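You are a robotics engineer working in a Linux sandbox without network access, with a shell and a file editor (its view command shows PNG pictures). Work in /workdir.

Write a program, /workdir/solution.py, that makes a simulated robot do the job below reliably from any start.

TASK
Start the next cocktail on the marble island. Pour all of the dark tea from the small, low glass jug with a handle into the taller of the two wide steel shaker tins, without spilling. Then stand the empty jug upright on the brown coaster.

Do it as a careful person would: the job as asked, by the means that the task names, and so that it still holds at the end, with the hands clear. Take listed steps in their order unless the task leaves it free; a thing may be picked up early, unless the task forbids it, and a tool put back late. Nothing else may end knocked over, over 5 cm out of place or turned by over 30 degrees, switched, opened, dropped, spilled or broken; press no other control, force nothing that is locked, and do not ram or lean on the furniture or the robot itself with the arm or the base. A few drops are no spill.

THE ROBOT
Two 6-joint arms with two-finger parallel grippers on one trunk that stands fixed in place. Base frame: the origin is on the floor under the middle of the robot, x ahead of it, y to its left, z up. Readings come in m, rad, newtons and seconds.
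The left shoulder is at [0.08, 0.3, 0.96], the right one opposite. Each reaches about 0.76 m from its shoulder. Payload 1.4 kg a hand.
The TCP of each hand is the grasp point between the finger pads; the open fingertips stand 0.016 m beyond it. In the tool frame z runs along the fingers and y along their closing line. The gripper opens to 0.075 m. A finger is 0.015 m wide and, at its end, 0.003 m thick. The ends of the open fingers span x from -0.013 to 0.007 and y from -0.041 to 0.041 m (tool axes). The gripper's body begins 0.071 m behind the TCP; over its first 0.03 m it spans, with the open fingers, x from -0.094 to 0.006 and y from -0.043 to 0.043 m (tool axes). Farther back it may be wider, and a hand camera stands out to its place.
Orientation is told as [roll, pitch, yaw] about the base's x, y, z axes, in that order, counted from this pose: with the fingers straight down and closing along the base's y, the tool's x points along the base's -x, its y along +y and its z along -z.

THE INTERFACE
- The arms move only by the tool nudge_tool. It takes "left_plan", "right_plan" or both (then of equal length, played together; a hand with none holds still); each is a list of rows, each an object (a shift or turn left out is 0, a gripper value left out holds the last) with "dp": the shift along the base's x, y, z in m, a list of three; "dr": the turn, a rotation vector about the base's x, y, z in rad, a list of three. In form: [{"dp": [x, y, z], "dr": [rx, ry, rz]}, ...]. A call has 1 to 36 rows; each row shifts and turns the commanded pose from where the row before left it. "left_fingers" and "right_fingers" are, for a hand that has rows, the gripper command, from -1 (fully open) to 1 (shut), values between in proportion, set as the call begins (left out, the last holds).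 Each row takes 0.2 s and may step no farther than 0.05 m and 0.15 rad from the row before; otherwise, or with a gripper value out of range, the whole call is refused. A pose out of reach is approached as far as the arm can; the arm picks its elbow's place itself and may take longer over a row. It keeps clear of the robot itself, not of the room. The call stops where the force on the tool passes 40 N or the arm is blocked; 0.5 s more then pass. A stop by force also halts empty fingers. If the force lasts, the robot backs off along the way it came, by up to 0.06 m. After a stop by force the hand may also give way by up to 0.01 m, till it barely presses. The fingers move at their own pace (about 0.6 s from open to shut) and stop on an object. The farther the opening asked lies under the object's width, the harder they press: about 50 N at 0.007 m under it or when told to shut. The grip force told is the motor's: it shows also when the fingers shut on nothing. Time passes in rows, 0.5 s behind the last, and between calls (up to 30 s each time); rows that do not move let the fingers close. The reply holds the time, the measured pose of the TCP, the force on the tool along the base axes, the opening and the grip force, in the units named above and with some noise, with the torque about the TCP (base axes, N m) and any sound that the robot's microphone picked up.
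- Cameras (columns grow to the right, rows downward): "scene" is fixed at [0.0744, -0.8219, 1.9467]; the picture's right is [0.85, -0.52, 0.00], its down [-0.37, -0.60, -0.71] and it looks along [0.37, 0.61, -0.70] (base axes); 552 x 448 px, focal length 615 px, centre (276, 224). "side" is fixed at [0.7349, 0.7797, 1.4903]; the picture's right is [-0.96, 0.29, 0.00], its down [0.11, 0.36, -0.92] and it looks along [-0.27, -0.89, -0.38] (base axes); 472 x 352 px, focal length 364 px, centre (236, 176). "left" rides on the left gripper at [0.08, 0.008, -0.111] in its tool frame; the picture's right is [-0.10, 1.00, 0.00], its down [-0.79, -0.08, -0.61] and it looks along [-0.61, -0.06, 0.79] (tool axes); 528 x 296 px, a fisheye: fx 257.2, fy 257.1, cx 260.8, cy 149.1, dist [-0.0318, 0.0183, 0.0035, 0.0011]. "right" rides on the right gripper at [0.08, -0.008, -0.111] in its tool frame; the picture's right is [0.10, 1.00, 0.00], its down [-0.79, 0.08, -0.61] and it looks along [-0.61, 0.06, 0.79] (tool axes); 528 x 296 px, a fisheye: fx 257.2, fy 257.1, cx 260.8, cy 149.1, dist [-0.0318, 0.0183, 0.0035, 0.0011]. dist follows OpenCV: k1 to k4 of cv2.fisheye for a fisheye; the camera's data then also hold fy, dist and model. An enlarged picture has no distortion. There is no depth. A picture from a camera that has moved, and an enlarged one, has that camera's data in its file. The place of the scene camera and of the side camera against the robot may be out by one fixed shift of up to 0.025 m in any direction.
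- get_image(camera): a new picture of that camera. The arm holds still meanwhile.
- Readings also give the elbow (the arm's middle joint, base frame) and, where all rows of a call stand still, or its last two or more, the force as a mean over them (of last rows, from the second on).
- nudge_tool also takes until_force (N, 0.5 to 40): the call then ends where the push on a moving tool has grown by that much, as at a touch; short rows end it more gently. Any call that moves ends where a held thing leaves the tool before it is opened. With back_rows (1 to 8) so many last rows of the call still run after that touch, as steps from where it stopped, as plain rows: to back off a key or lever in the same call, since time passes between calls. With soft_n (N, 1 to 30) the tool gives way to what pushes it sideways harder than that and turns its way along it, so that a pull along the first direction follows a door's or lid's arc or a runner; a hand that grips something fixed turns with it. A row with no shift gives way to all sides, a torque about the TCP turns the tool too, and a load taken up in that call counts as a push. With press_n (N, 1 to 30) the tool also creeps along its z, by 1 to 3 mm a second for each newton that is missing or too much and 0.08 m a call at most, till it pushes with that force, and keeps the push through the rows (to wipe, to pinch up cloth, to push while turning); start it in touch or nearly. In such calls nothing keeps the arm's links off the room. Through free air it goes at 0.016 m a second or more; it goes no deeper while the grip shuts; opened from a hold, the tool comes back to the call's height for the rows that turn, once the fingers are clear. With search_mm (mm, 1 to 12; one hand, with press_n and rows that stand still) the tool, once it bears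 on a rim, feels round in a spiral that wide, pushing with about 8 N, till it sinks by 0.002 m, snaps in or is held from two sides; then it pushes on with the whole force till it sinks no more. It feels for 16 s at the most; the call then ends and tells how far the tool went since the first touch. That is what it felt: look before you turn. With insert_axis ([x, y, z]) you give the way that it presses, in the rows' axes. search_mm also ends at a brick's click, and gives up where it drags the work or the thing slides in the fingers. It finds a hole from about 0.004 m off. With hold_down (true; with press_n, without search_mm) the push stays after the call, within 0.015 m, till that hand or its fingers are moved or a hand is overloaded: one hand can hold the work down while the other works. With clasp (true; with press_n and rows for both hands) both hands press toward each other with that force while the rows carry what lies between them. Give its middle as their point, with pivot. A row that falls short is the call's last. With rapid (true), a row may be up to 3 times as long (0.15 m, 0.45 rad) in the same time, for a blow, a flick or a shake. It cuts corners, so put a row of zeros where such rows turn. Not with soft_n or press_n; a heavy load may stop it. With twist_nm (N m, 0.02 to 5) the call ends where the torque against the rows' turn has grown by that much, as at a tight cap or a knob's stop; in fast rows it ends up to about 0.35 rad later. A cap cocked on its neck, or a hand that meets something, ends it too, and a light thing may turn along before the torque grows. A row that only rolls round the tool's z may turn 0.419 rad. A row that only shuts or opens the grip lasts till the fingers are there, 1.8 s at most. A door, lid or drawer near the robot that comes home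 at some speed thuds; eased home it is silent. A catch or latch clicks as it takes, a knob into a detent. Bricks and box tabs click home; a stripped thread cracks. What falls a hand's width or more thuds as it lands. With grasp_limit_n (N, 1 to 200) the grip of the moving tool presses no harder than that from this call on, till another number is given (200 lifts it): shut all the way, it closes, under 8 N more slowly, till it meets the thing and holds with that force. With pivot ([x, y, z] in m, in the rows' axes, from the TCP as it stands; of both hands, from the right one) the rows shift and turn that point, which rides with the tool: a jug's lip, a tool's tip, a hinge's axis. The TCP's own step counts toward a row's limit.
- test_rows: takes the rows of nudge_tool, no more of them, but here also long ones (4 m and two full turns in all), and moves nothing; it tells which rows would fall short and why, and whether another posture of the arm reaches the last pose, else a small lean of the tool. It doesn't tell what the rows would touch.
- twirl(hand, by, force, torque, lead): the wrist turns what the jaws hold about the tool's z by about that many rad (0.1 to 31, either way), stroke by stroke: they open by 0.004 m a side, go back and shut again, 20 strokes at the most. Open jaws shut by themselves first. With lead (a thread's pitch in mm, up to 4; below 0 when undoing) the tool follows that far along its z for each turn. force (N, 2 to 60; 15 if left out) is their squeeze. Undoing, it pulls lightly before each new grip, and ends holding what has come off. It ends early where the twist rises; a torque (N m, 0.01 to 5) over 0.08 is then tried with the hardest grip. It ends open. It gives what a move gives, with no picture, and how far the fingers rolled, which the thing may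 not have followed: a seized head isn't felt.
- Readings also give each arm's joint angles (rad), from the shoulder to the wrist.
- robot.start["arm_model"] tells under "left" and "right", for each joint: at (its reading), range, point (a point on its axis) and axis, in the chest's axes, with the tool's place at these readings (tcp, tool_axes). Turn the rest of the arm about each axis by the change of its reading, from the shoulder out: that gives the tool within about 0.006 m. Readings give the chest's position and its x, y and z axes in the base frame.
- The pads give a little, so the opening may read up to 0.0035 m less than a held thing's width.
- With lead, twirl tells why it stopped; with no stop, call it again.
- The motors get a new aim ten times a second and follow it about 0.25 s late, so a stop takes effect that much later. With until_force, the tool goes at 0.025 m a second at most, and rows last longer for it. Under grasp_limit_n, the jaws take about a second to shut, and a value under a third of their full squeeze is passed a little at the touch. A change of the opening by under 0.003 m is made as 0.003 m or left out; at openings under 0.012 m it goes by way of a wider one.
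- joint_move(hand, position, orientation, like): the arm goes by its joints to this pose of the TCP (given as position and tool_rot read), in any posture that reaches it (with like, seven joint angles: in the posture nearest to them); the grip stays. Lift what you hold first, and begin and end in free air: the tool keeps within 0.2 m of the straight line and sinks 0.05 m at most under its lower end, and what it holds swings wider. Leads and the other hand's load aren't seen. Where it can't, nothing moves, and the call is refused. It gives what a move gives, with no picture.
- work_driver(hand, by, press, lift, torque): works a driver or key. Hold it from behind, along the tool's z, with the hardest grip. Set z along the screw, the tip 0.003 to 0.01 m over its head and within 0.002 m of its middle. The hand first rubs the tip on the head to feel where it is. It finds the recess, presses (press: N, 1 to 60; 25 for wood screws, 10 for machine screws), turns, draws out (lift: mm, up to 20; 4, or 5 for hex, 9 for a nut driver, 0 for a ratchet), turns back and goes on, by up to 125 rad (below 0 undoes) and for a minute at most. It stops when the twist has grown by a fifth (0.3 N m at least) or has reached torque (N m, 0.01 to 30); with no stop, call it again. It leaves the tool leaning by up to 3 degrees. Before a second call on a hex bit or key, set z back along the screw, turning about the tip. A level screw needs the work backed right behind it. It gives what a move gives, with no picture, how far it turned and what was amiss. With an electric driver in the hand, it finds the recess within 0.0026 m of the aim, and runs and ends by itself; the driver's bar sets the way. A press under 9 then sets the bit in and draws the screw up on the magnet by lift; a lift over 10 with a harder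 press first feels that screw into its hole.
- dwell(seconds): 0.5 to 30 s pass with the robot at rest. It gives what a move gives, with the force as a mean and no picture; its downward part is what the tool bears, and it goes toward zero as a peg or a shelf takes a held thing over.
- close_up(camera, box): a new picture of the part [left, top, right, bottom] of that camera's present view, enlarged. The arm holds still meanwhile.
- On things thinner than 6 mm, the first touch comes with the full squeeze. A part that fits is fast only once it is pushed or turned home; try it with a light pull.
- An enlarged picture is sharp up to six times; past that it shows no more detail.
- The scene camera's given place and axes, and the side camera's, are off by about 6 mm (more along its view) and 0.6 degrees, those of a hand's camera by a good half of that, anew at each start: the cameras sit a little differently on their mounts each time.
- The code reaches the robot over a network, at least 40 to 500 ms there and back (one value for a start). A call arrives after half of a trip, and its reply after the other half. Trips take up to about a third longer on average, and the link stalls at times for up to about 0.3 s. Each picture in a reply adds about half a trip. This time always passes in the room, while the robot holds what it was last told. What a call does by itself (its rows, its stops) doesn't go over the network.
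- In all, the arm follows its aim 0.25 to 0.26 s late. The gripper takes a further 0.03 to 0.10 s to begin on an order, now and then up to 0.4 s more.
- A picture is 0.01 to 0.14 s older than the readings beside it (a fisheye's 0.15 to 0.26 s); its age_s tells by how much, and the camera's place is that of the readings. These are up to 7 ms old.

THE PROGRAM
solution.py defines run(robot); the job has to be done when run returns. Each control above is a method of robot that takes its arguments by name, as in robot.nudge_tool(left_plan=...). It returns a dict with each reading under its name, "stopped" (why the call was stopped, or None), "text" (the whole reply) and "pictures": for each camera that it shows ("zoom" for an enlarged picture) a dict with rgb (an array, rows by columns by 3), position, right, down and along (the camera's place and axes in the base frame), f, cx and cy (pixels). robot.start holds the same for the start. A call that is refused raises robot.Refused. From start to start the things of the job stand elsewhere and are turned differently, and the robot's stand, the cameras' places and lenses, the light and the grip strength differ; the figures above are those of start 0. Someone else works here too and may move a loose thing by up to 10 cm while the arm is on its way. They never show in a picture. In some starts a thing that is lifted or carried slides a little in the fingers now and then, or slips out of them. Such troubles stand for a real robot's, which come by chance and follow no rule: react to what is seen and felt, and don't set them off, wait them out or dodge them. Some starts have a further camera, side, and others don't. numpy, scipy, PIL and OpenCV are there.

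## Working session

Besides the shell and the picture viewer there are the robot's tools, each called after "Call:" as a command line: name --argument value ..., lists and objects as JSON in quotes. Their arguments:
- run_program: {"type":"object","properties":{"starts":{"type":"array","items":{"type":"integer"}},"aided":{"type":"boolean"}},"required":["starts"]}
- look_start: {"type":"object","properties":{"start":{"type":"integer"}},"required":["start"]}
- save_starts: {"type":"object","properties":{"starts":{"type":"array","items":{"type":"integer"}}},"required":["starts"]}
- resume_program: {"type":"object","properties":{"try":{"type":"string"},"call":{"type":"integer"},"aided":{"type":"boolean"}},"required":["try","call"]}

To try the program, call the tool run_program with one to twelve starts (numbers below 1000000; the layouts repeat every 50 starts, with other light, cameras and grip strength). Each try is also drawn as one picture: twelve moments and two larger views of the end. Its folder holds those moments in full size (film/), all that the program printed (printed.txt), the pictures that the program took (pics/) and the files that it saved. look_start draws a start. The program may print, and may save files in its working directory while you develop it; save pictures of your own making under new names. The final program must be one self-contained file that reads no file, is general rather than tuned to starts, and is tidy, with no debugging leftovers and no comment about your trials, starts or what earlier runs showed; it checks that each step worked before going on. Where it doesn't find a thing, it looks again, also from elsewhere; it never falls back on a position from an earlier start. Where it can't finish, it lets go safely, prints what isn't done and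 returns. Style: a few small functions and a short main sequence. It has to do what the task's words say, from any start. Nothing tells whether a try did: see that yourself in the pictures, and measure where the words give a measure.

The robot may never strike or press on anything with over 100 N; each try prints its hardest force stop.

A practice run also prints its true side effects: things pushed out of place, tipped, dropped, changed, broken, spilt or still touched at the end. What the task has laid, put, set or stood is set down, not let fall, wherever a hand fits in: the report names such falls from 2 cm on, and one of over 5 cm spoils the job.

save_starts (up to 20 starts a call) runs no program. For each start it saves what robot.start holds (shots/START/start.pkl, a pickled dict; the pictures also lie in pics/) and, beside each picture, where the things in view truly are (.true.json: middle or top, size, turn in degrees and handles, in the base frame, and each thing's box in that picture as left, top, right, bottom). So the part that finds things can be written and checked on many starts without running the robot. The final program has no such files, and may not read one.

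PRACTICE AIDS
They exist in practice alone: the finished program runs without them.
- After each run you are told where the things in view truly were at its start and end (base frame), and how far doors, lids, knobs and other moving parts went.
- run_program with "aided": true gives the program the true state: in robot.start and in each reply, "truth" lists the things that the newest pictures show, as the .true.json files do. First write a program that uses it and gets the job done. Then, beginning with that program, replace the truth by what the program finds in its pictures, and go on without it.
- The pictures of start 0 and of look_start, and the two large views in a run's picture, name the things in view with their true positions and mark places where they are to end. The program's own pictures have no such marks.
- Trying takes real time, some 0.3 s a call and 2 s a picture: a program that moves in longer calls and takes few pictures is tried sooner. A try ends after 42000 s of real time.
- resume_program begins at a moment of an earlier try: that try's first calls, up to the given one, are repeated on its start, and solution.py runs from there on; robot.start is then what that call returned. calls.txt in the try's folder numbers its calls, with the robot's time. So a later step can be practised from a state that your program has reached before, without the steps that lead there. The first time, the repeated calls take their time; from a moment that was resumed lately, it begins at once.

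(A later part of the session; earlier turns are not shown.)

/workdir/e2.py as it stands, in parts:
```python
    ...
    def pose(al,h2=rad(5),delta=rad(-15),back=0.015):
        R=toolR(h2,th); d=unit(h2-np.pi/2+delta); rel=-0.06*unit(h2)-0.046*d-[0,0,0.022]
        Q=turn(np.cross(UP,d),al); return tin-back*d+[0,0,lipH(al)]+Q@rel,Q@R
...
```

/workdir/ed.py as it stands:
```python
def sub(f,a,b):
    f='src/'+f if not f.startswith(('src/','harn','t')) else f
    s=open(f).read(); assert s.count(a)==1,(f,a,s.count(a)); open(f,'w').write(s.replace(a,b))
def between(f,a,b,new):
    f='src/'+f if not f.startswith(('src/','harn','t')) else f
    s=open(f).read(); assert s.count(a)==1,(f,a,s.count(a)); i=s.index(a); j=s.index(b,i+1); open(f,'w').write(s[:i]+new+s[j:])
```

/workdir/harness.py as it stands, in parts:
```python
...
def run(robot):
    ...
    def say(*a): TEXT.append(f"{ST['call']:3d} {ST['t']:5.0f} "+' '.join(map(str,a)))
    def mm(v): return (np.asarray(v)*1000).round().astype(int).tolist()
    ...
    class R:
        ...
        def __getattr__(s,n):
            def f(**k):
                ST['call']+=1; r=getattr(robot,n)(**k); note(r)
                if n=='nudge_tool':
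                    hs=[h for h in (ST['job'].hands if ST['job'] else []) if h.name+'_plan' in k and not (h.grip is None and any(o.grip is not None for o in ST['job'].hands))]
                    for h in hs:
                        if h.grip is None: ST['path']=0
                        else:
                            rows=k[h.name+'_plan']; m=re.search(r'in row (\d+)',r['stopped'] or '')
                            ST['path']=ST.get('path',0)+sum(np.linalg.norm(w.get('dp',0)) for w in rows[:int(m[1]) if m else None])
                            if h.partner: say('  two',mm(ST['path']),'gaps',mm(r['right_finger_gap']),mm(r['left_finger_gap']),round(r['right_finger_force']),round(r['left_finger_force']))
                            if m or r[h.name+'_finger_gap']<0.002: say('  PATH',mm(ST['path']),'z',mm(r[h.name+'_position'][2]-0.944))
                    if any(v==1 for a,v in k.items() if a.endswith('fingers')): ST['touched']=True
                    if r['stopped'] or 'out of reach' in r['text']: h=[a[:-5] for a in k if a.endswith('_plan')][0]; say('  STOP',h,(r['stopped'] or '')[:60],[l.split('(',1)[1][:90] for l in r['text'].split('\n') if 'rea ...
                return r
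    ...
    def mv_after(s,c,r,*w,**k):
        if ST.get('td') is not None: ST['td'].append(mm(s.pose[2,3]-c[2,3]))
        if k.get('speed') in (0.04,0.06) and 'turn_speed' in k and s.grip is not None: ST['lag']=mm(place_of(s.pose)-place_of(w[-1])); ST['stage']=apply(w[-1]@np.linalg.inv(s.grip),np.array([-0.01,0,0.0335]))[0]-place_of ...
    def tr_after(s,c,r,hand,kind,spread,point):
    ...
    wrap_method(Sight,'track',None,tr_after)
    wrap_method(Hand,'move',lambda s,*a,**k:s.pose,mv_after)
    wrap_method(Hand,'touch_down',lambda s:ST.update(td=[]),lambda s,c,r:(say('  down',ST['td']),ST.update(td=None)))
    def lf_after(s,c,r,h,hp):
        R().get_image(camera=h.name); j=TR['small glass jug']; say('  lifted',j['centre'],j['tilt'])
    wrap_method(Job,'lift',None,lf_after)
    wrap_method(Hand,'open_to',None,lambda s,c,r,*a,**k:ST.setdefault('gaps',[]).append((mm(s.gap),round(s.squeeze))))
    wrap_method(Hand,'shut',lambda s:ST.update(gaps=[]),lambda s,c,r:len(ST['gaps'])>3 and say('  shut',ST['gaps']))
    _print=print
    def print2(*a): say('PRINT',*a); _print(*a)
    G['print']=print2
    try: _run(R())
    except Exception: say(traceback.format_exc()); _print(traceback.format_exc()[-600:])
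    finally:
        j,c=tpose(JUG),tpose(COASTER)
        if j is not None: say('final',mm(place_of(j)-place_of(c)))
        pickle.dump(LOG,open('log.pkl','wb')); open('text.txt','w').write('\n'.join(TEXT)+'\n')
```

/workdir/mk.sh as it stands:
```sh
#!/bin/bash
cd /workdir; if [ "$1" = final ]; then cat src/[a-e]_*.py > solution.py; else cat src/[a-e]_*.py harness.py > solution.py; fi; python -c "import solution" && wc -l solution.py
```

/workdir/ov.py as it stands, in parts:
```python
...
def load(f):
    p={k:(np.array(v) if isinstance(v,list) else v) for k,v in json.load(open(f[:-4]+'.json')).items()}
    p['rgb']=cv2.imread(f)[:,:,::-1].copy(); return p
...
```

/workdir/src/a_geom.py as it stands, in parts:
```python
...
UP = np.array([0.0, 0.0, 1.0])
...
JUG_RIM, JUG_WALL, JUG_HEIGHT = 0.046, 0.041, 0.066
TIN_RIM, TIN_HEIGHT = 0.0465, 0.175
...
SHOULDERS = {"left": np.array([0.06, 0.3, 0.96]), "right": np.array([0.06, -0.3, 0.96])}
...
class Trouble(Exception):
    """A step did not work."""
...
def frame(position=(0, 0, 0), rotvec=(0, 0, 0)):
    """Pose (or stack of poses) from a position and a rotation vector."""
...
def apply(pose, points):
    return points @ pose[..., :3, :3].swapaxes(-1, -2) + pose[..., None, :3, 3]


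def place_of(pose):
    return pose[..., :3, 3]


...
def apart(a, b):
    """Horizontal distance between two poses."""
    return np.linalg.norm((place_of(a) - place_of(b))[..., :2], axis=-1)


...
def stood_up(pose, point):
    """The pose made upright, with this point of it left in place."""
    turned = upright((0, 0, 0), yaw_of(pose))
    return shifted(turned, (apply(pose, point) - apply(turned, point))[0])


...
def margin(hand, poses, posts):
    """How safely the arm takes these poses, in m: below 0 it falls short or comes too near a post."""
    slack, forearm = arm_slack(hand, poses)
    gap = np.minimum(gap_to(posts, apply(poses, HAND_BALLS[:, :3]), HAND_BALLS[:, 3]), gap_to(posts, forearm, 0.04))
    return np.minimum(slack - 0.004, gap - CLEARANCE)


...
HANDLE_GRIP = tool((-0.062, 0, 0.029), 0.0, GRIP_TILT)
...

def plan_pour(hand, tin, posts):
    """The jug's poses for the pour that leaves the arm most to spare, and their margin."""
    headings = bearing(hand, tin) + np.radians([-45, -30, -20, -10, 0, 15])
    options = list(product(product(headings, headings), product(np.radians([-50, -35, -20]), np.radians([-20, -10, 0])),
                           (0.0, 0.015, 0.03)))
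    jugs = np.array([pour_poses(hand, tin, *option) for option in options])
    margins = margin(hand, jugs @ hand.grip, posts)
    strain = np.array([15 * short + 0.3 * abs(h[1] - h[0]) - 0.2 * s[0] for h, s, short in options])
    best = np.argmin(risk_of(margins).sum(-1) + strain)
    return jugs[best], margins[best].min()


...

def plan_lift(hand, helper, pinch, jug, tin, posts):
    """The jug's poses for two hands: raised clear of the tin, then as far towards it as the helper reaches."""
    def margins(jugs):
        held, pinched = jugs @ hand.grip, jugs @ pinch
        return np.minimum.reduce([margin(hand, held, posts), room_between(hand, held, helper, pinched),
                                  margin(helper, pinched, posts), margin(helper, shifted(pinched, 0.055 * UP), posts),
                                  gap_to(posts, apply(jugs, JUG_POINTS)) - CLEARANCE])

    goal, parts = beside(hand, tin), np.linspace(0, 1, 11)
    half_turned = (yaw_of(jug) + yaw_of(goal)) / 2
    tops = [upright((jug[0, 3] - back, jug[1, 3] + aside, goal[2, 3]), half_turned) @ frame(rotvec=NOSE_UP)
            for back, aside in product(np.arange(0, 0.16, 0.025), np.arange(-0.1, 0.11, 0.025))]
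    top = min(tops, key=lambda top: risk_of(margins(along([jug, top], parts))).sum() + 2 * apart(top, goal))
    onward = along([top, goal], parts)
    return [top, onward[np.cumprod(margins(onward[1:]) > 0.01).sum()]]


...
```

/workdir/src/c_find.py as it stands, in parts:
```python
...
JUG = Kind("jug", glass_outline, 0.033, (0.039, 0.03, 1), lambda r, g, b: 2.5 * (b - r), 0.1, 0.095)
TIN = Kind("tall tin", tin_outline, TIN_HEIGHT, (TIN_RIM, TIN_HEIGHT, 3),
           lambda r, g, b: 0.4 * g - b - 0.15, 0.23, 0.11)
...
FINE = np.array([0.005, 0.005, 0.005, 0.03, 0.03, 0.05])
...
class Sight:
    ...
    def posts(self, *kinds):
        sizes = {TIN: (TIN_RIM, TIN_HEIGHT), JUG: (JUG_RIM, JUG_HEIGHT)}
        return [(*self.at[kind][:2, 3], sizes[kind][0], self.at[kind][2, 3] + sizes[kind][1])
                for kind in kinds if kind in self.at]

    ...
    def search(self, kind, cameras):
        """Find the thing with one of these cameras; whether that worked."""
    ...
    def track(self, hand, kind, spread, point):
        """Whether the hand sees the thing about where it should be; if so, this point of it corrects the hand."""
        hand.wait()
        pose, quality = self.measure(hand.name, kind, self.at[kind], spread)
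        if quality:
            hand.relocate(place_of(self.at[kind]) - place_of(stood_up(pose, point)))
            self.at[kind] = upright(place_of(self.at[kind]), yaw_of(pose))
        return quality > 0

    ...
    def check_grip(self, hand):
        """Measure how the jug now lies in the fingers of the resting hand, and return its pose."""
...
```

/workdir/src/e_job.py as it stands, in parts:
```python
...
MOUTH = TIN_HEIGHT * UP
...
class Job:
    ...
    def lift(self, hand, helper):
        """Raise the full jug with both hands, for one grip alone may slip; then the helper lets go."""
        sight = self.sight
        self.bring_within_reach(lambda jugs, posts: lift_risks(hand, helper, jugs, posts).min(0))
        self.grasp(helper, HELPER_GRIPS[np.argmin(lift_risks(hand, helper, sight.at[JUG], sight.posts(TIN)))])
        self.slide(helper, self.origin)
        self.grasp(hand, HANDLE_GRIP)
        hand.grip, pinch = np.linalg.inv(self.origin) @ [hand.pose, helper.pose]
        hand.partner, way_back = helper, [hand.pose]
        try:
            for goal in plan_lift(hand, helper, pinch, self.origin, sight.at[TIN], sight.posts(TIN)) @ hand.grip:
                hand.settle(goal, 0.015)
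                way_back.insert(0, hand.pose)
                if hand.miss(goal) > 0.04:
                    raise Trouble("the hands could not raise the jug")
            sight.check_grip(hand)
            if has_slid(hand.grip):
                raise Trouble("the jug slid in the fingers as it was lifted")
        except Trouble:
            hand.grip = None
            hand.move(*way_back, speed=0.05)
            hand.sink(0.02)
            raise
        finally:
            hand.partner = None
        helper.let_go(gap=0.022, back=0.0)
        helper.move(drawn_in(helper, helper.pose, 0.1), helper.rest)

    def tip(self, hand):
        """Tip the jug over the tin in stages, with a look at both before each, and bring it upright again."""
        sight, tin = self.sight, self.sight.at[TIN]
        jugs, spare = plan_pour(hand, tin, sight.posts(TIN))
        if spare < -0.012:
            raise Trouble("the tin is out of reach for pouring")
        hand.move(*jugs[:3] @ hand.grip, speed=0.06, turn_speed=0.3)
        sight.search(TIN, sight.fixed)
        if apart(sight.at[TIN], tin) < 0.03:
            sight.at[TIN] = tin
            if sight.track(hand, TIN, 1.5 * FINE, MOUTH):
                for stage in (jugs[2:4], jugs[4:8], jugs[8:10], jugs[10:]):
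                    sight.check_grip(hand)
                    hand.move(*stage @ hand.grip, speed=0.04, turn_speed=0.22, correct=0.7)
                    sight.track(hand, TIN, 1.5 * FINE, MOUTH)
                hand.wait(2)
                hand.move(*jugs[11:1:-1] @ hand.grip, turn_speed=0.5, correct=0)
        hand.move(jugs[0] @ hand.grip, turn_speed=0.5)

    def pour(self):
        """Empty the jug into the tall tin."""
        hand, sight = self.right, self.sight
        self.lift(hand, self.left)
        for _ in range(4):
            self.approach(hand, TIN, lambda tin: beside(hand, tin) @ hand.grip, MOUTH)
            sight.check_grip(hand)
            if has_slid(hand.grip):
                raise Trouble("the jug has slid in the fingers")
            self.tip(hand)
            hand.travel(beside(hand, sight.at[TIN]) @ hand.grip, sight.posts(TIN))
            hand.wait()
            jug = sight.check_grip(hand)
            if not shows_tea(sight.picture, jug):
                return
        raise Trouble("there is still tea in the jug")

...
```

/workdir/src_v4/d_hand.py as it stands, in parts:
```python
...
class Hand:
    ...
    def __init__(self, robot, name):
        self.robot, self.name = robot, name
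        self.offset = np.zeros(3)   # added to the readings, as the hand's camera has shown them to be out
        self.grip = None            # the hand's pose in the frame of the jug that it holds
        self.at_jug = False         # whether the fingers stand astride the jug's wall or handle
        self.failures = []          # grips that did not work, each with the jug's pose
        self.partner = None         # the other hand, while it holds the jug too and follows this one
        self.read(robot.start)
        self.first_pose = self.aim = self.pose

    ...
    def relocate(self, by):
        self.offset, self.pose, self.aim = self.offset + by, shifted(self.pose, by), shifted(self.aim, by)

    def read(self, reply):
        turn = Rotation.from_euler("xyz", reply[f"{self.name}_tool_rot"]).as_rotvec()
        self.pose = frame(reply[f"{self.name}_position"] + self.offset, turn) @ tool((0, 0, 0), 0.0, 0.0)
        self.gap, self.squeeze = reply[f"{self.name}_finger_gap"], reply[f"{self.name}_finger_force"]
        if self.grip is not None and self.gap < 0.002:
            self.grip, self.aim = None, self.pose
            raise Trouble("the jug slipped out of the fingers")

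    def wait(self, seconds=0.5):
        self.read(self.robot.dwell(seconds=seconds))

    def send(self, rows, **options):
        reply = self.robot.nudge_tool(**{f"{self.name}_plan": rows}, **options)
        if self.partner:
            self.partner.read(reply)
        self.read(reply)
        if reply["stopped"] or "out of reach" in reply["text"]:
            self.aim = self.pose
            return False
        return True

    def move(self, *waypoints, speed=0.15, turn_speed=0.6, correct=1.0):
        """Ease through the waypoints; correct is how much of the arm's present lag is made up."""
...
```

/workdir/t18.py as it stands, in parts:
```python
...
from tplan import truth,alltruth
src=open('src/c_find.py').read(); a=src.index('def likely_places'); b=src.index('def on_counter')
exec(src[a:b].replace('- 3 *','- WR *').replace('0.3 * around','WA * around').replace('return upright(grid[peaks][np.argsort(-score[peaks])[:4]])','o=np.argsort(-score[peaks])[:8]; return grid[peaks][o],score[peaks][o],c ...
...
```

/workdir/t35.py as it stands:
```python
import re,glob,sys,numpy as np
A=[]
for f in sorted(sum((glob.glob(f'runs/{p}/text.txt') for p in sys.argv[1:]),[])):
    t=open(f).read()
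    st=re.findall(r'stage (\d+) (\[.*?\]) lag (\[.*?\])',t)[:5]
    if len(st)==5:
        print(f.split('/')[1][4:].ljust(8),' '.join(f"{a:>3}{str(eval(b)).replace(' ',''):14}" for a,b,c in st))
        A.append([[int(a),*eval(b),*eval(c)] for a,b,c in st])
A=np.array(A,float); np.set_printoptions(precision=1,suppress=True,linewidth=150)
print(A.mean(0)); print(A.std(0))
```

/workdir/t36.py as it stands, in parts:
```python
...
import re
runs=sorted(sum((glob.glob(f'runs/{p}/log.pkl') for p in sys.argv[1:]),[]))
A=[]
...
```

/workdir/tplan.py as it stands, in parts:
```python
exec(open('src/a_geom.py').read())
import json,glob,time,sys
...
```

```bash
cd /workdir && export OMP_NUM_THREADS=1 && python - <<'E'
from ed import *
sub('a_geom.py','''def plan_pour(hand, tin, posts):''','''def as_read(hand, tin, poses):
    """What the hand has to read to be truly at these poses near the tin's mouth, given how its readings lean."""
    mouth = place_of(tin) + TIN_HEIGHT * UP
    return frame(mouth, hand.lean) @ frame(-mouth) @ poses


def plan_pour(hand, tin, posts):''')
sub('a_geom.py','''    margins = margin(hand, jugs @ hand.grip, posts)
    strain''','''    margins = margin(hand, as_read(hand, tin, jugs @ hand.grip), posts)
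    strain''')
sub('a_geom.py','def plan_lift(hand, helper, pinch, jug, tin, posts):','def plan_lift(hand, helper, jug, tin, posts):')
sub('a_geom.py','jugs @ hand.grip, jugs @ pinch\n        return np.minimum','jugs @ hand.grip, jugs @ helper.grip\n        return np.minimum')
sub('c_find.py','''            hand.relocate(place_of(self.at[kind]) - place_of(stood_up(pose, point)))
''','''            hand.relocate(place_of(self.at[kind]) - place_of(stood_up(pose, point)))
            hand.lean = np.cross(UP, pose[:3, 2])
''')
sub('d_hand.py','''        self.grip = None            # the hand's pose''','''        self.lean = np.zeros(3)     # the turn by which upright things seem to lean in that camera
        self.grip = None            # the hand's pose''')
sub('d_hand.py','''            raise Trouble("the jug slipped out of the fingers")''','''            raise Trouble(f"the jug slipped out of the {self.name} hand")''')
sub('d_hand.py','''        if self.partner:
            self.partner.read(reply)
        self.read(reply)
''','''        try:
            self.read(reply)
        finally:
            if self.partner:
                self.partner.read(reply)
''')
sub('e_job.py','''        hand.grip, pinch = np.linalg.inv(self.origin) @ [hand.pose, helper.pose]''','''        hand.grip, helper.grip = np.linalg.inv(self.origin) @ [hand.pose, helper.pose]''')
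sub('e_job.py','plan_lift(hand, helper, pinch, self.origin','plan_lift(hand, helper, self.origin')
sub('e_job.py','''            hand.grip = None
            hand.move(*way_back''','''            hand.grip = helper.grip = None
            hand.move(*way_back''')
between('e_job.py','''    def tip(self, hand):''','''    def pour(self):''','''    def tip(self, hand):
        """Tip the jug over the tin in stages, with a look at both before each, and bring it upright again."""
        def go_through(poses, **pace):
            hand.move(*as_read(hand, tin, poses @ hand.grip), **pace)

        sight, tin = self.sight, self.sight.at[TIN]
        jugs, spare = plan_pour(hand, tin, sight.posts(TIN))
        if spare < -0.012:
            raise Trouble("the tin is out of reach for pouring")
        go_through(jugs[:3], speed=0.06, turn_speed=0.3)
        sight.search(TIN, sight.fixed)
        if apart(sight.at[TIN], tin) < 0.03:
            sight.at[TIN] = tin
            if sight.track(hand, TIN, 1.5 * FINE, MOUTH):
                for stage in (jugs[2:4], jugs[4:8], jugs[8:10], jugs[10:]):
                    sight.check_grip(hand)
                    go_through(stage, speed=0.04, turn_speed=0.22, correct=0.7)
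                    sight.track(hand, TIN, 1.5 * FINE, MOUTH)
                hand.wait(2)
                go_through(jugs[11:1:-1], turn_speed=0.5, correct=0)
        go_through(jugs[:1], turn_speed=0.5)

''')
sub('harness.py',"and not (h.grip is None and any(o.grip is not None for o in ST['job'].hands))]","and not (any(o.partner is h for o in ST['job'].hands) or h.grip is None and any(o.grip is not None for o in ST['job'].hands))]")
sub('harness.py',"ST['stage']=apply(w[-1]@np.linalg.inv(s.grip)","ST['stage']=apply(np.linalg.inv(as_read(s,ST['job'].sight.at[TIN],np.eye(4)))@w[-1]@np.linalg.inv(s.grip)")
sub('harness.py',"    _print=print\n","""    _pp=G['plan_pour']
    def pp(h,tin,posts):
        r=_pp(h,tin,posts); say('  pourplan',mm(r[1]),'lean',np.degrees(h.lean[:2]).round().tolist(),'short',mm(apart(r[0][2]@frame((0,0,JUG_HEIGHT)),r[0][4]@frame((0,0,JUG_HEIGHT))))); return r
    G['plan_pour']=pp
    _print=print
""")
E
./mk.sh; cat > t37.py <<'E'
exec(open('dv.py').read())
import re
class H: pass
for f in sorted(sum((glob.glob(f'runs/{p}/log.pkl') for p in sys.argv[1:]),[])):
    L=pickle.load(open(f,'rb')); txt=open(f.replace('log.pkl','text.txt')).read()
    es=[(i,e) for i,e in enumerate(L) if e['kind']=='tall tin' and e['camera']=='right' and e['ok']]
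    if not es: continue
    i,e=es[0]; off=np.array(eval(re.findall(r'take right H \S+ off (\[.*?\])',txt)[-1]))/1000
    tin=e['guess']; off=off+place_of(tin)-place_of(stood_up(e['fit'],TIN_HEIGHT*UP))
    h=H(); h.shoulder=SHOULDERS['right']+off; h.offset=off; h.grip=HANDLE_GRIP; posts=[(*tin[:2,3],TIN_RIM,tin[2,3]+TIN_HEIGHT)]
    h.lean=np.zeros(3); a=plan_pour(h,tin,posts)[1]
    h.lean=np.cross(UP,e['fit'][:3,2]); jugs,b=plan_pour(h,tin,posts)
    lean0=h.lean; h.lean=np.cross(UP,es[2][1]['fit'][:3,2]); c=margin(h,as_read(h,tin,jugs@h.grip),posts).min()
    if min(a,b,c)<0.012: print(f.split('/')[1],tin[:2,3],np.degrees(lean0[:2]).round(),np.degrees(h.lean[:2]).round(),round(a*1000),round(b*1000),round(c*1000))
E
python t37.py '036_*' '037_*' '038_*' '039_*' '040_*'
```

```text
1236 solution.py
036_start13 [ 0.603 -0.151] [3. 2.] [2. 1.] 5 5 5
036_start14 [ 0.607 -0.234] [ 3. -3.] [ 3. -3.] 5 3 3
036_start15 [ 0.571 -0.158] [-1. -1.] [-1. -1.] 5 4 4
036_start16 [ 0.659 -0.249] [ 3. -4.] [ 2. -4.] 5 3 3
036_start17 [ 0.578 -0.23 ] [4. 1.] [ 4. -0.] 5 4 4
036_start2 [ 0.691 -0.219] [ 2. -1.] [ 2. -1.] 5 4 4
036_start3 [ 0.565 -0.197] [ 4. -6.] [ 3. -6.] 5 2 2
036_start5 [ 0.59  -0.111] [0. 0.] [0. 0.] 5 5 5
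037_start18 [ 0.548 -0.198] [2. 1.] [2. 0.] 5 5 5
037_start19 [ 0.653 -0.131] [ 0. -2.] [-0. -3.] 5 4 4
037_start21 [ 0.535 -0.188] [ 1. -0.] [ 1. -1.] 5 4 4
037_start22 [ 0.694 -0.179] [-3. -3.] [-3. -3.] 5 4 4
037_start24 [ 0.66  -0.137] [-2. -0.] [-2. -1.] 5 5 5
037_start25 [ 0.607 -0.234] [-3.  1.] [-3.  1.] 5 3 4
037_start26 [ 0.579 -0.119] [ 4. -3.] [ 3. -4.] 5 3 3
037_start27 [ 0.606 -0.115] [ 2. -4.] [ 1. -5.] 5 3 3
038_start20 [ 0.585 -0.127] [-1.  2.] [-1.  3.] 5 6 6
038_start22 [ 0.695 -0.179] [-3. -3.] [-3. -3.] 5 4 4
038_start23 [ 0.663 -0.171] [-5.  4.] [-4.  4.] 5 6 5
038_start26 [ 0.579 -0.12 ] [ 4. -3.] [ 3. -4.] 5 3 3
038_start27 [ 0.606 -0.116] [ 2. -3.] [ 1. -4.] 5 3 3
038_start4 [ 0.649 -0.072] [ 2. -3.] [ 2. -3.] 5 3 3
039_start28 [ 0.605 -0.085] [ 3. -2.] [ 2. -3.] 5 3 3
039_start29 [ 0.619 -0.205] [ 3. -7.] [ 1. -7.] 5 2 2
039_start30 [ 0.62  -0.121] [-0. -2.] [-0. -2.] 5 4 4
039_start31 [ 0.645 -0.217] [ 6. -3.] [ 6. -3.] 5 2 3
039_start32 [ 0.662 -0.062] [ 1. -1.] [ 1. -1.] 5 4 4
039_start33 [ 0.69  -0.162] [ 4. -3.] [ 3. -3.] 5 3 3
039_start34 [ 0.62  -0.282] [ 3. -3.] [ 3. -3.] 5 3 3
039_start35 [ 0.591 -0.169] [2. 1.] [2. 1.] 5 5 5
039_start36 [ 0.629 -0.164] [-1. -2.] [-1. -1.] 5 4 4
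039_start37 [ 0.51  -0.175] [ 0. -4.] [-1. -3.] 5 3 3
039_start39 [ 0.625 -0.109] [-4.  0.] [-4.  2.] 5 5 5
040_start50 [ 0.659 -0.227] [2. 1.] [2. 1.] 5 5 5
040_start51 [ 0.56 -0.28] [ 1. -3.] [-0. -3.] 5 3 3
040_start56 [ 0.666 -0.139] [-1. -2.] [-1. -3.] 5 4 3
040_start57 [ 0.589 -0.223] [-6.  2.] [-6.  4.] 5 6 7
040_start58 [ 0.567 -0.157] [2. 1.] [2. 0.] 5 5 4
040_start59 [ 0.613 -0.101] [ 3. -4.] [ 3. -4.] 5 3 3
040_start60 [ 0.638 -0.192] [5. 1.] [6. 1.] 5 3 1
040_start61 [ 0.631 -0.187] [-1. -2.] [-1. -3.] 5 4 3
040_start62 [ 0.6   -0.247] [-5. -2.] [-5. -1.] 5 4 5
040_start88 [ 0.606 -0.224] [ 3. -4.] [ 3. -3.] 5 3 3
```

Call:
run_program --starts '[57,29,31,39,23,60]' --aided true

```text
start 57: the program ran to its end; ended at 578 s after 335 calls; force stops 0; side effects: none; picture: runs/041_start57/film.png
truly, at the start (base frame, m): small glass jug middle [0.59, 0.043, 0.948], turned -90.0 degrees; large shaker tin middle [0.572, -0.222, 1.003], turned -126.0 degrees; coaster middle [0.545, 0.251, 0.918], turned -136.0 degrees; vodka bottle middle [0.68, 0.293, 1.067], turned 82.0 degrees; tall cocktail glass middle [0.65, -0.473, 0.994], turned 90.0 degrees; ice cube middle [0.635, -0.467, 1.054], turned 71.0 degrees; ice cube middle [0.665, -0.464, 1.055], turned -56.0 degrees; tall cocktail glass middle [0.646, -0.572, 0.994], turned 90.0 degrees; ice cube middle [0.636, -0.565, 1.055], turned 70.0 degrees; ice cube middle [0.661, -0.573, 1.057], turned -94.0 degrees; long bar spoon middle [0.807, 0.123, 0.921], turned -175.0 degrees; wooden cork stopper middle [0.68, 0.293, 1.219], turned 82.0 degrees; steel jigger middle [0.814, 0.172, 0.976], turned 90.0 degrees; black napkin middle [0.778, 0.076, 0.917], its own corners [[0.871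, 0.01, 0.916], [0.872, 0.016, 0.917], [0.864, 0.014, 0.918], [0.864, 0.016, 0.919]], 26% lying open
truly, at the end (base frame, m): small glass jug middle [0.528, 0.259, 0.954], turned -5.0 degrees; large shaker tin middle [0.572, -0.222, 1.003], turned -126.0 degrees; coaster middle [0.545, 0.251, 0.918], turned -136.0 degrees; ice cube middle [0.635, -0.467, 1.054], turned 71.0 degrees; vodka bottle middle [0.68, 0.293, 1.067], turned 82.0 degrees; tall cocktail glass middle [0.65, -0.473, 0.994], turned 90.0 degrees; ice cube middle [0.665, -0.464, 1.055], turned -56.0 degrees
truly, parts that move: island barware drawer slides from 0 (shut) to 400 (open) mm: 0 at the start, 0 to 0 on the way, 0 at the end
Trouble while pouring the tea into the tall tin: the jug slid in the fingers as it was lifted.
Trouble while pouring the tea into the tall tin: the jug slipped out of the left hand.
Trouble while pouring the tea into the tall tin: the jug slipped out of the left hand.

start 29: the program ran to its end; ended at 333 s after 201 calls; force stops 0; side effects: none; picture: runs/041_start29/film.png
truly, at the start (base frame, m): small glass jug middle [0.611, -0.051, 0.948], turned -17.0 degrees; large shaker tin middle [0.628, -0.215, 1.003], turned 159.0 degrees; coaster middle [0.562, 0.075, 0.918], turned 90.0 degrees; vodka bottle middle [0.73, 0.243, 1.067], turned 82.0 degrees; tall cocktail glass middle [0.7, -0.523, 0.994], turned 90.0 degrees; ice cube middle [0.685, -0.517, 1.054], turned 71.0 degrees; ice cube middle [0.715, -0.514, 1.055], turned -56.0 degrees
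truly, at the end (base frame, m): small glass jug middle [0.562, 0.067, 0.954], turned 38.0 degrees; large shaker tin middle [0.628, -0.215, 1.003], turned 159.0 degrees; coaster middle [0.562, 0.075, 0.918], turned 90.0 degrees
truly, parts that move: island barware drawer slides from 0 (shut) to 400 (open) mm: 0 at the start, 0 to 0 on the way, 0 at the end
Trouble while pouring the tea into the tall tin: the jug slid in the fingers as it was lifted.

start 31: the program ran to its end; ended at 225 s after 117 calls; force stops 0; side effects: none; picture: runs/041_start31/film.png
truly, at the start (base frame, m): small glass jug middle [0.563, -0.005, 0.948], turned 49.0 degrees; large shaker tin middle [0.635, -0.222, 1.003], turned -11.0 degrees; coaster middle [0.547, 0.205, 0.918], turned 5.0 degrees; vodka bottle middle [0.68, 0.293, 1.067], turned 82.0 degrees; tall cocktail glass middle [0.65, -0.473, 0.994], turned 90.0 degrees; tall cocktail glass middle [0.646, -0.572, 0.994], turned 90.0 degrees; long bar spoon middle [0.807, 0.123, 0.921], turned -175.0 degrees; wooden cork stopper middle [0.68, 0.293, 1.219], turned 82.0 degrees; steel jigger middle [0.814, 0.172, 0.976], turned 90.0 degrees; black napkin middle [0.778, 0.076, 0.917], its own corners [[0.871, 0.01, 0.916], [0.872, 0.016, 0.917], [0.864, 0.014, 0.918], [0.864, 0.016, 0.919]], 26% lying open
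truly, at the end (base frame, m): small glass jug middle [0.539, 0.196, 0.954], turned 49.0 degrees; large shaker tin middle [0.635, -0.222, 1.003], turned -11.0 degrees; coaster middle [0.547, 0.205, 0.918], turned 5.0 degrees; vodka bottle middle [0.68, 0.293, 1.067], turned 82.0 degrees; tall cocktail glass middle [0.65, -0.473, 0.994], turned 90.0 degrees
truly, parts that move: island barware drawer slides from 0 (shut) to 400 (open) mm: 0 at the start, 0 to 0 on the way, 0 at the end

start 39: the program ran to its end; ended at 348 s after 184 calls; force stops 0; side effects: none; picture: runs/041_start39/film.png
truly, at the start (base frame, m): small glass jug middle [0.638, 0.054, 0.948], turned 90.0 degrees; large shaker tin middle [0.634, -0.1, 1.003], turned 142.0 degrees; coaster middle [0.564, 0.189, 0.918], turned 83.0 degrees; tall cocktail glass middle [0.65, -0.423, 0.994], turned 90.0 degrees; vodka bottle middle [0.68, 0.343, 1.067], turned 82.0 degrees; ice cube middle [0.635, -0.417, 1.054], turned 71.0 degrees; ice cube middle [0.665, -0.414, 1.055], turned -56.0 degrees; tall cocktail glass middle [0.646, -0.522, 0.994], turned 90.0 degrees; ice cube middle [0.636, -0.515, 1.055], turned 70.0 degrees; ice cube middle [0.661, -0.523, 1.057], turned -94.0 degrees; long bar spoon middle [0.807, 0.173, 0.921], turned -175.0 degrees; black napkin middle [0.778, 0.126, 0.917], its own corners [[0.871, 0.06, 0.916], [0.872, 0.066, 0.917], [0.864, 0.064, 0.918], [0.864, 0.066, 0.919]], 26% lying open; steel jigger middle [0.814, 0.222, 0.976], turned 90.0 degrees; wooden cork stopper middle [0.68, 0.343, 1.219], turned 82.0 degrees; lime wedge middle [0.808, -0.441, 0.95], turned -130.0 degrees
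truly, at the end (base frame, m): small glass jug middle [0.547, 0.191, 0.954], turned -14.0 degrees; large shaker tin middle [0.634, -0.1, 1.003], turned 142.0 degrees; coaster middle [0.564, 0.189, 0.918], turned 83.0 degrees; ice cube middle [0.635, -0.417, 1.054], turned 71.0 degrees; tall cocktail glass middle [0.65, -0.423, 0.994], turned 90.0 degrees; ice cube middle [0.665, -0.414, 1.055], turned -56.0 degrees; vodka bottle middle [0.68, 0.343, 1.067], turned 82.0 degrees; ice cube middle [0.636, -0.515, 1.055], turned 70.0 degrees
truly, parts that move: island barware drawer slides from 0 (shut) to 400 (open) mm: 0 at the start, 0 to 0 on the way, 0 at the end

start 23: the program ran to its end; ended at 520 s after 359 calls; force stops 0; side effects: tea jug tipped; spilled 134 ml or g; large tin was pushed out of place; something was spilt; picture: runs/041_start23/film.png
truly, at the start (base frame, m): small glass jug middle [0.63, 0.028, 0.948], turned 115.0 degrees; large shaker tin middle [0.668, -0.175, 1.003], turned 34.0 degrees; coaster middle [0.607, 0.301, 0.918], turned -2.0 degrees; tall cocktail glass middle [0.7, -0.423, 0.994], turned 90.0 degrees; ice cube middle [0.685, -0.417, 1.054], turned 71.0 degrees; vodka bottle middle [0.73, 0.343, 1.067], turned 82.0 degrees; ice cube middle [0.715, -0.414, 1.055], turned -56.0 degrees; tall cocktail glass middle [0.696, -0.522, 0.994], turned 90.0 degrees; long bar spoon middle [0.857, 0.173, 0.921], turned -175.0 degrees
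truly, at the end (base frame, m): small glass jug middle [0.54, 0.011, 0.959], turned 100.0 degrees; large shaker tin middle [0.658, -0.146, 1.003], turned 69.0 degrees; coaster middle [0.607, 0.301, 0.918], turned -2.0 degrees
truly, parts that move: island barware drawer slides from 0 (shut) to 400 (open) mm: 0 at the start, 0 to 0 on the way, 0 at the end
Trouble while pouring the tea into the tall tin: the jug stands badly for this grip.
Trouble while pouring the tea into the tall tin: the left arm has no clear way.
Trouble while pouring the tea into the tall tin: the jug is no longer in front of the fingers.
Trouble while pouring the tea into the tall tin: the right arm has no clear way.
moved: large shaker tin
Trouble while pouring the tea into the tall tin: the right arm has no clear way.
Trouble while pouring the tea into the tall tin: the jug is no longer in front of the fingers.
Trouble while pouring the tea into the tall tin: the right arm has no clear way.
Trouble while pouring the tea into the tall tin: the jug stands badly for this grip.
Trouble while pouring the tea into the tall tin: the left arm has no clear way.
Trouble while pouring the tea into the tall tin: the jug stands badly for this grip.
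Not done: pouring the tea into the tall tin and standing the jug on the coaster

start 60: the program ran to its end; ended at 334 s after 201 calls; force stops 0; side effects: none; picture: runs/041_start60/film.png
truly, at the start (base frame, m): small glass jug middle [0.589, 0.002, 0.948], turned -37.0 degrees; large shaker tin middle [0.63, -0.184, 1.003], turned 162.0 degrees; coaster middle [0.534, 0.188, 0.918], turned -7.0 degrees; vodka bottle middle [0.68, 0.293, 1.067], turned 82.0 degrees; tall cocktail glass middle [0.65, -0.473, 0.994], turned 90.0 degrees; ice cube middle [0.635, -0.467, 1.054], turned 71.0 degrees; ice cube middle [0.665, -0.464, 1.055], turned -56.0 degrees; tall cocktail glass middle [0.646, -0.572, 0.994], turned 90.0 degrees; long bar spoon middle [0.807, 0.123, 0.921], turned -175.0 degrees; wooden cork stopper middle [0.68, 0.293, 1.219], turned 82.0 degrees; steel jigger middle [0.814, 0.172, 0.976], turned 90.0 degrees; black napkin middle [0.778, 0.076, 0.917], its own corners [[0.871, 0.01, 0.916], [0.872, 0.016, 0.917], [0.864, 0.014, 0.918], [0.864, 0.016, 0.919]], 26% lying open
truly, at the end (base frame, m): small glass jug middle [0.525, 0.177, 0.954], turned 49.0 degrees; large shaker tin middle [0.63, -0.184, 1.003], turned 162.0 degrees; coaster middle [0.534, 0.188, 0.918], turned -7.0 degrees; ice cube middle [0.635, -0.467, 1.054], turned 71.0 degrees; vodka bottle middle [0.68, 0.293, 1.067], turned 82.0 degrees; tall cocktail glass middle [0.65, -0.473, 0.994], turned 90.0 degrees; ice cube middle [0.665, -0.464, 1.055], turned -56.0 degrees
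truly, parts that move: island barware drawer slides from 0 (shut) to 400 (open) mm: 0 at the start, 0 to 0 on the way, 0 at the end
Trouble while pouring the tea into the tall tin: the jug has slid in the fingers.
```

```bash
cd /workdir && export OMP_NUM_THREADS=1 && head -75 runs/041_start23/text.txt | cut -c1-190; python t35.py '041_*'
```

```text
  0     0 pour
  0     0 survey
  4     5   #0 scene tall tin s20 q0.37  -guess [-5, -4, 9] -true [-9, 1, 9] 
  6     5   #1 scene jug s20 q0.24  -guess [-8, -11, 7] -true [-9, 4, 7] yaw0 tilt0
  8     5   #2 scene coaster s20 q0.51  -guess [-3, -8, 10] -true [-10, -7, 10] 
 13    15   #3 scene jug s20 q0.25  -guess [-2, -3, 5] -true [-9, 5, 5] yaw1 tilt1
 14    15   #4 left jug s25 q0.19  -guess [11, -4, 15] -true [5, 5, 15] yaw-1 tilt2
 20    27   #5 scene jug s20 q0.24  -guess [-3, -4, 7] -true [-10, 4, 7] yaw1 tilt0
 21    27   #6 right jug s25 q0.28  -guess [-15, -19, -46] -true [-22, -11, -46] yaw1 tilt3
 22    34 take right W55 32 off [7, 13, 27]
 25    39   #7 right jug s13 q0.21  -guess [19, 9, 5] -true [12, 17, 5] yaw4 tilt1
 27    39   #8 scene tall tin s20 q0.37  -guess [-4, -3, 9] -true [-9, 1, 9] 
 32    50   #9 right jug s8 q0.20  -guess [13, 2, 9] -true [6, 10, 9] yaw5 tilt2
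 32    50 PRINT Trouble while pouring the tea into the tall tin: the jug stands badly for this grip.
 33    56 pour
 33    56 survey
 35    56   #10 scene tall tin s20 q0.37  -guess [-4, -2, 7] -true [-8, 2, 7] 
 37    56   #11 scene jug s20 q0.09 REJECT -guess [-29, -35, -37] -true [7, 24, -37] yaw-18 tilt0
 38    56   #12 scene jug s20 q0.08 REJECT -guess [-18, 49, 16] -true [-32, -23, 15] yaw128 tilt0
 39    56   #13 scene jug s50 q0.10  -guess [-34, -42, -22] -true [2, 17, -23] yaw-19 tilt2
 41    56   #14 side jug s20 q0.08 REJECT -guess [33, 37, -38] -true [70, 96, -39] yaw121 tilt0
 42    56   #15 side jug s20 q0.09 REJECT -guess [-24, -7, 42] -true [28, -63, 41] yaw106 tilt0
 43    56   #16 side jug s50 q0.08 REJECT -guess [39, 35, -38] -true [76, 94, -39] yaw99 tilt2
 45    56   #17 scene coaster s20 q0.50  -guess [-3, -7, 9] -true [-10, -6, 9] 
 50    74   #18 left jug s25 q0.10 REJECT -guess [-47, -50, 20] -true [-10, 9, 20] yaw21 tilt3
 51    74   #19 left jug s25 q0.10  -guess [37, 31, 24] -true [-13, 11, 24] yaw23 tilt3
 52    80 take left W-35 33 off [-8, 1, -9]
 55    85   #20 left jug s13 q0.08 REJECT -guess [-39, -16, -6] -true [-52, -6, 18] yaw10 tilt2
 57    85   #21 scene jug s20 q0.08 REJECT -guess [7, -7, -26] -true [-6, 4, -3] yaw-25 tilt0
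 58    85   #22 scene jug s20 q0.09 REJECT -guess [-20, 49, 17] -true [-32, -24, 16] yaw-177 tilt0
 59    85   #23 scene jug s50 q0.09 REJECT -guess [-15, -32, 21] -true [-28, -21, 45] yaw-11 tilt1
 61    85   #24 side jug s20 q0.10  -guess [-13, -30, -4] -true [-26, -20, 19] yaw28 tilt0
 62    85   #25 side jug s20 q0.08 REJECT -guess [-22, 13, 8] -true [32, -43, 7] yaw173 tilt0
 63    85   #26 side jug s50 q0.09 REJECT -guess [-66, -72, -23] -true [-79, -61, 0] yaw20 tilt2
 65    85   #27 left jug s25 q0.11 REJECT -guess [-57, -39, 7] -true [-70, -28, 31] yaw-7 tilt3
 66    85   #28 left jug s50 q0.10  -guess [-28, -96, 17] -true [-41, -85, 40] yaw-146 tilt1
 68   101   #29 left jug s25 q0.10  -guess [-3, 1, 1] -true [-44, -84, 41] yaw-146 tilt1
 68   101 PRINT Trouble while pouring the tea into the tall tin: the left arm has no clear way.
 69   107 pour
 69   107 survey
 71   107   #30 scene tall tin s20 q0.36  -guess [-5, -3, 10] -true [-10, 1, 10] 
 73   107   #31 scene jug s20 q0.09 REJECT -guess [3, 55, 5] -true [-38, -31, 46] yaw81 tilt0
 74   107   #32 scene jug s20 q0.08 REJECT -guess [-18, 48, 14] -true [-32, -22, 13] yaw124 tilt0
 75   107   #33 scene jug s20 q0.07 REJECT -guess [9, 9, 9] -true [-19, -208, 9] yaw96 tilt0
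 76   107   #34 scene jug s50 q0.10  -guess [9, 60, 14] -true [-32, -25, 54] yaw-149 tilt0
 78   107   #35 side jug s20 q0.08 REJECT -guess [-21, -47, 17] -true [-62, -132, 57] yaw-22 tilt0
 79   107   #36 side jug s20 q0.09 REJECT -guess [-21, -7, 44] -true [31, -63, 43] yaw105 tilt0
 80   107   #37 side jug s50 q0.12  -guess [86, -61, -14] -true [44, -146, 26] yaw-87 tilt0
 82   107   #38 scene coaster s20 q0.49  -guess [-3, -7, 8] -true [-10, -5, 8] 
 82   107 take right H 41 off [-27, 1, 12]
 85   126   #39 right jug s13 q0.10 REJECT -guess [-7, -37, 18] -true [-14, -182, 17] yaw-101 tilt2
 87   126   #40 scene jug s20 q0.05 REJECT -guess [0, -5, -26] -true [-6, -150, -26] yaw-140 tilt0
 88   126   #41 scene jug s20 q0.08 REJECT -guess [-17, 48, 13] -true [-31, -22, 12] yaw5 tilt0
 89   126   #42 scene jug s20 q0.07 REJECT -guess [26, -15, 4] -true [-4, -231, 3] yaw-167 tilt0
 90   126   #43 scene jug s50 q0.08 REJECT -guess [106, -3, -27] -true [99, -148, -27] yaw141 tilt1
 92   126   #44 side jug s20 q0.14  -guess [23, -1, 6] -true [16, -146, 5] yaw-84 tilt0
 94   137   #45 right jug s25 q0.11  -guess [-23, -39, 32] -true [-18, -184, 31] yaw-96 tilt0
 96   137   #46 scene tall tin s20 q0.37  -guess [-4, -3, 9] -true [-9, 1, 9] 
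 99   143   #47 right jug s8 q0.09 REJECT -guess [8, 5, -6] -true [14, -141, -7] yaw-102 tilt1
 99   143 PRINT Trouble while pouring the tea into the tall tin: the jug is no longer in front of the fingers.
100   148 pour
100   148 survey
102   148   #48 scene tall tin s20 q0.37  -guess [-5, -3, 9] -true [-9, 1, 9] 
104   148   #49 scene jug s20 q0.05 REJECT -guess [-21, -20, -10] -true [-16, -166, -10] yaw95 tilt0
105   148   #50 scene jug s20 q0.08 REJECT -guess [-16, 56, 1] -true [-29, -16, 0] yaw8 tilt0
106   148   #51 scene jug s20 q0.06 REJECT -guess [12, 10, 2] -true [-17, -206, 1] yaw97 tilt0
107   148   #52 scene jug s20 q0.06 REJECT -guess [-1, -2, -2] -true [-17, -163, -3] yaw28 tilt0
108   148   #53 scene jug s50 q0.09 REJECT -guess [86, 0, -19] -true [91, -145, -20] yaw133 tilt1
110   148   #54 side jug s20 q0.13  -guess [9, 0, 4] -true [14, -146, 4] yaw23 tilt0
112   148   #55 scene coaster s20 q0.50  -guess [-3, -8, 9] -true [-10, -6, 9] 
112   148 take right W105 10 off [-4, 40, -20]
115   164   #56 right jug s13 q0.11  -guess [5, 12, 41] -true [11, -134, 41] yaw28 tilt4
118   168   #57 right jug s13 q0.16 REJECT -guess [55, 5, 0] -true [61, -141, -1] yaw11 tilt6
120   168   #58 scene jug s20 q0.07 REJECT -guess [76, -6, 3] -true [82, -152, 3] yaw66 tilt0
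121   168   #59 scene jug s20 q0.07 REJECT -guess [4, -25, -27] -true [-2, -99, -28] yaw174 tilt0
start29   19[-8,-1,-11]     29[3,4,-21]       69[13,9,-2]       91[8,2,7]        120[4,1,9]       
start31   20[-10,-6,-21]    29[0,0,-23]       69[5,-4,3]        91[-2,5,17]      120[3,5,6]       
start39   20[-1,3,0]        32[-5,-2,-2]      70[3,3,-6]        91[-4,5,6]       121[-5,-2,15]    
start57   22[1,7,-8]        29[2,4,-12]       71[-3,-4,8]       91[-5,1,9]       121[-11,-1,13]   
start60   20[-12,-7,-15]    29[1,2,-18]       70[-1,2,-1]       91[-6,8,16]      119[-2,0,8]      
[[ 20.2  -6.   -0.8 -11.   -0.8  -0.4  -1.6]
 [ 29.6   0.2   1.6 -15.2   4.2   1.  -10. ]
 [ 69.8   3.4   1.2   0.4   7.6   1.4   3.2]
 [ 91.   -1.8   4.2  11.    2.4   1.2  12.6]
 [120.2  -2.2   0.6  10.2   1.8  -0.6  10.6]]
[[1.  5.1 5.3 7.  1.3 1.  6. ]
 [1.2 2.8 2.3 7.6 3.4 1.1 6.9]
 [0.7 5.6 4.9 4.8 0.8 1.4 3. ]
 [0.  5.1 2.5 4.6 1.9 1.5 4.1]
 [0.7 5.5 2.4 3.3 0.7 1.  1.6]]
```

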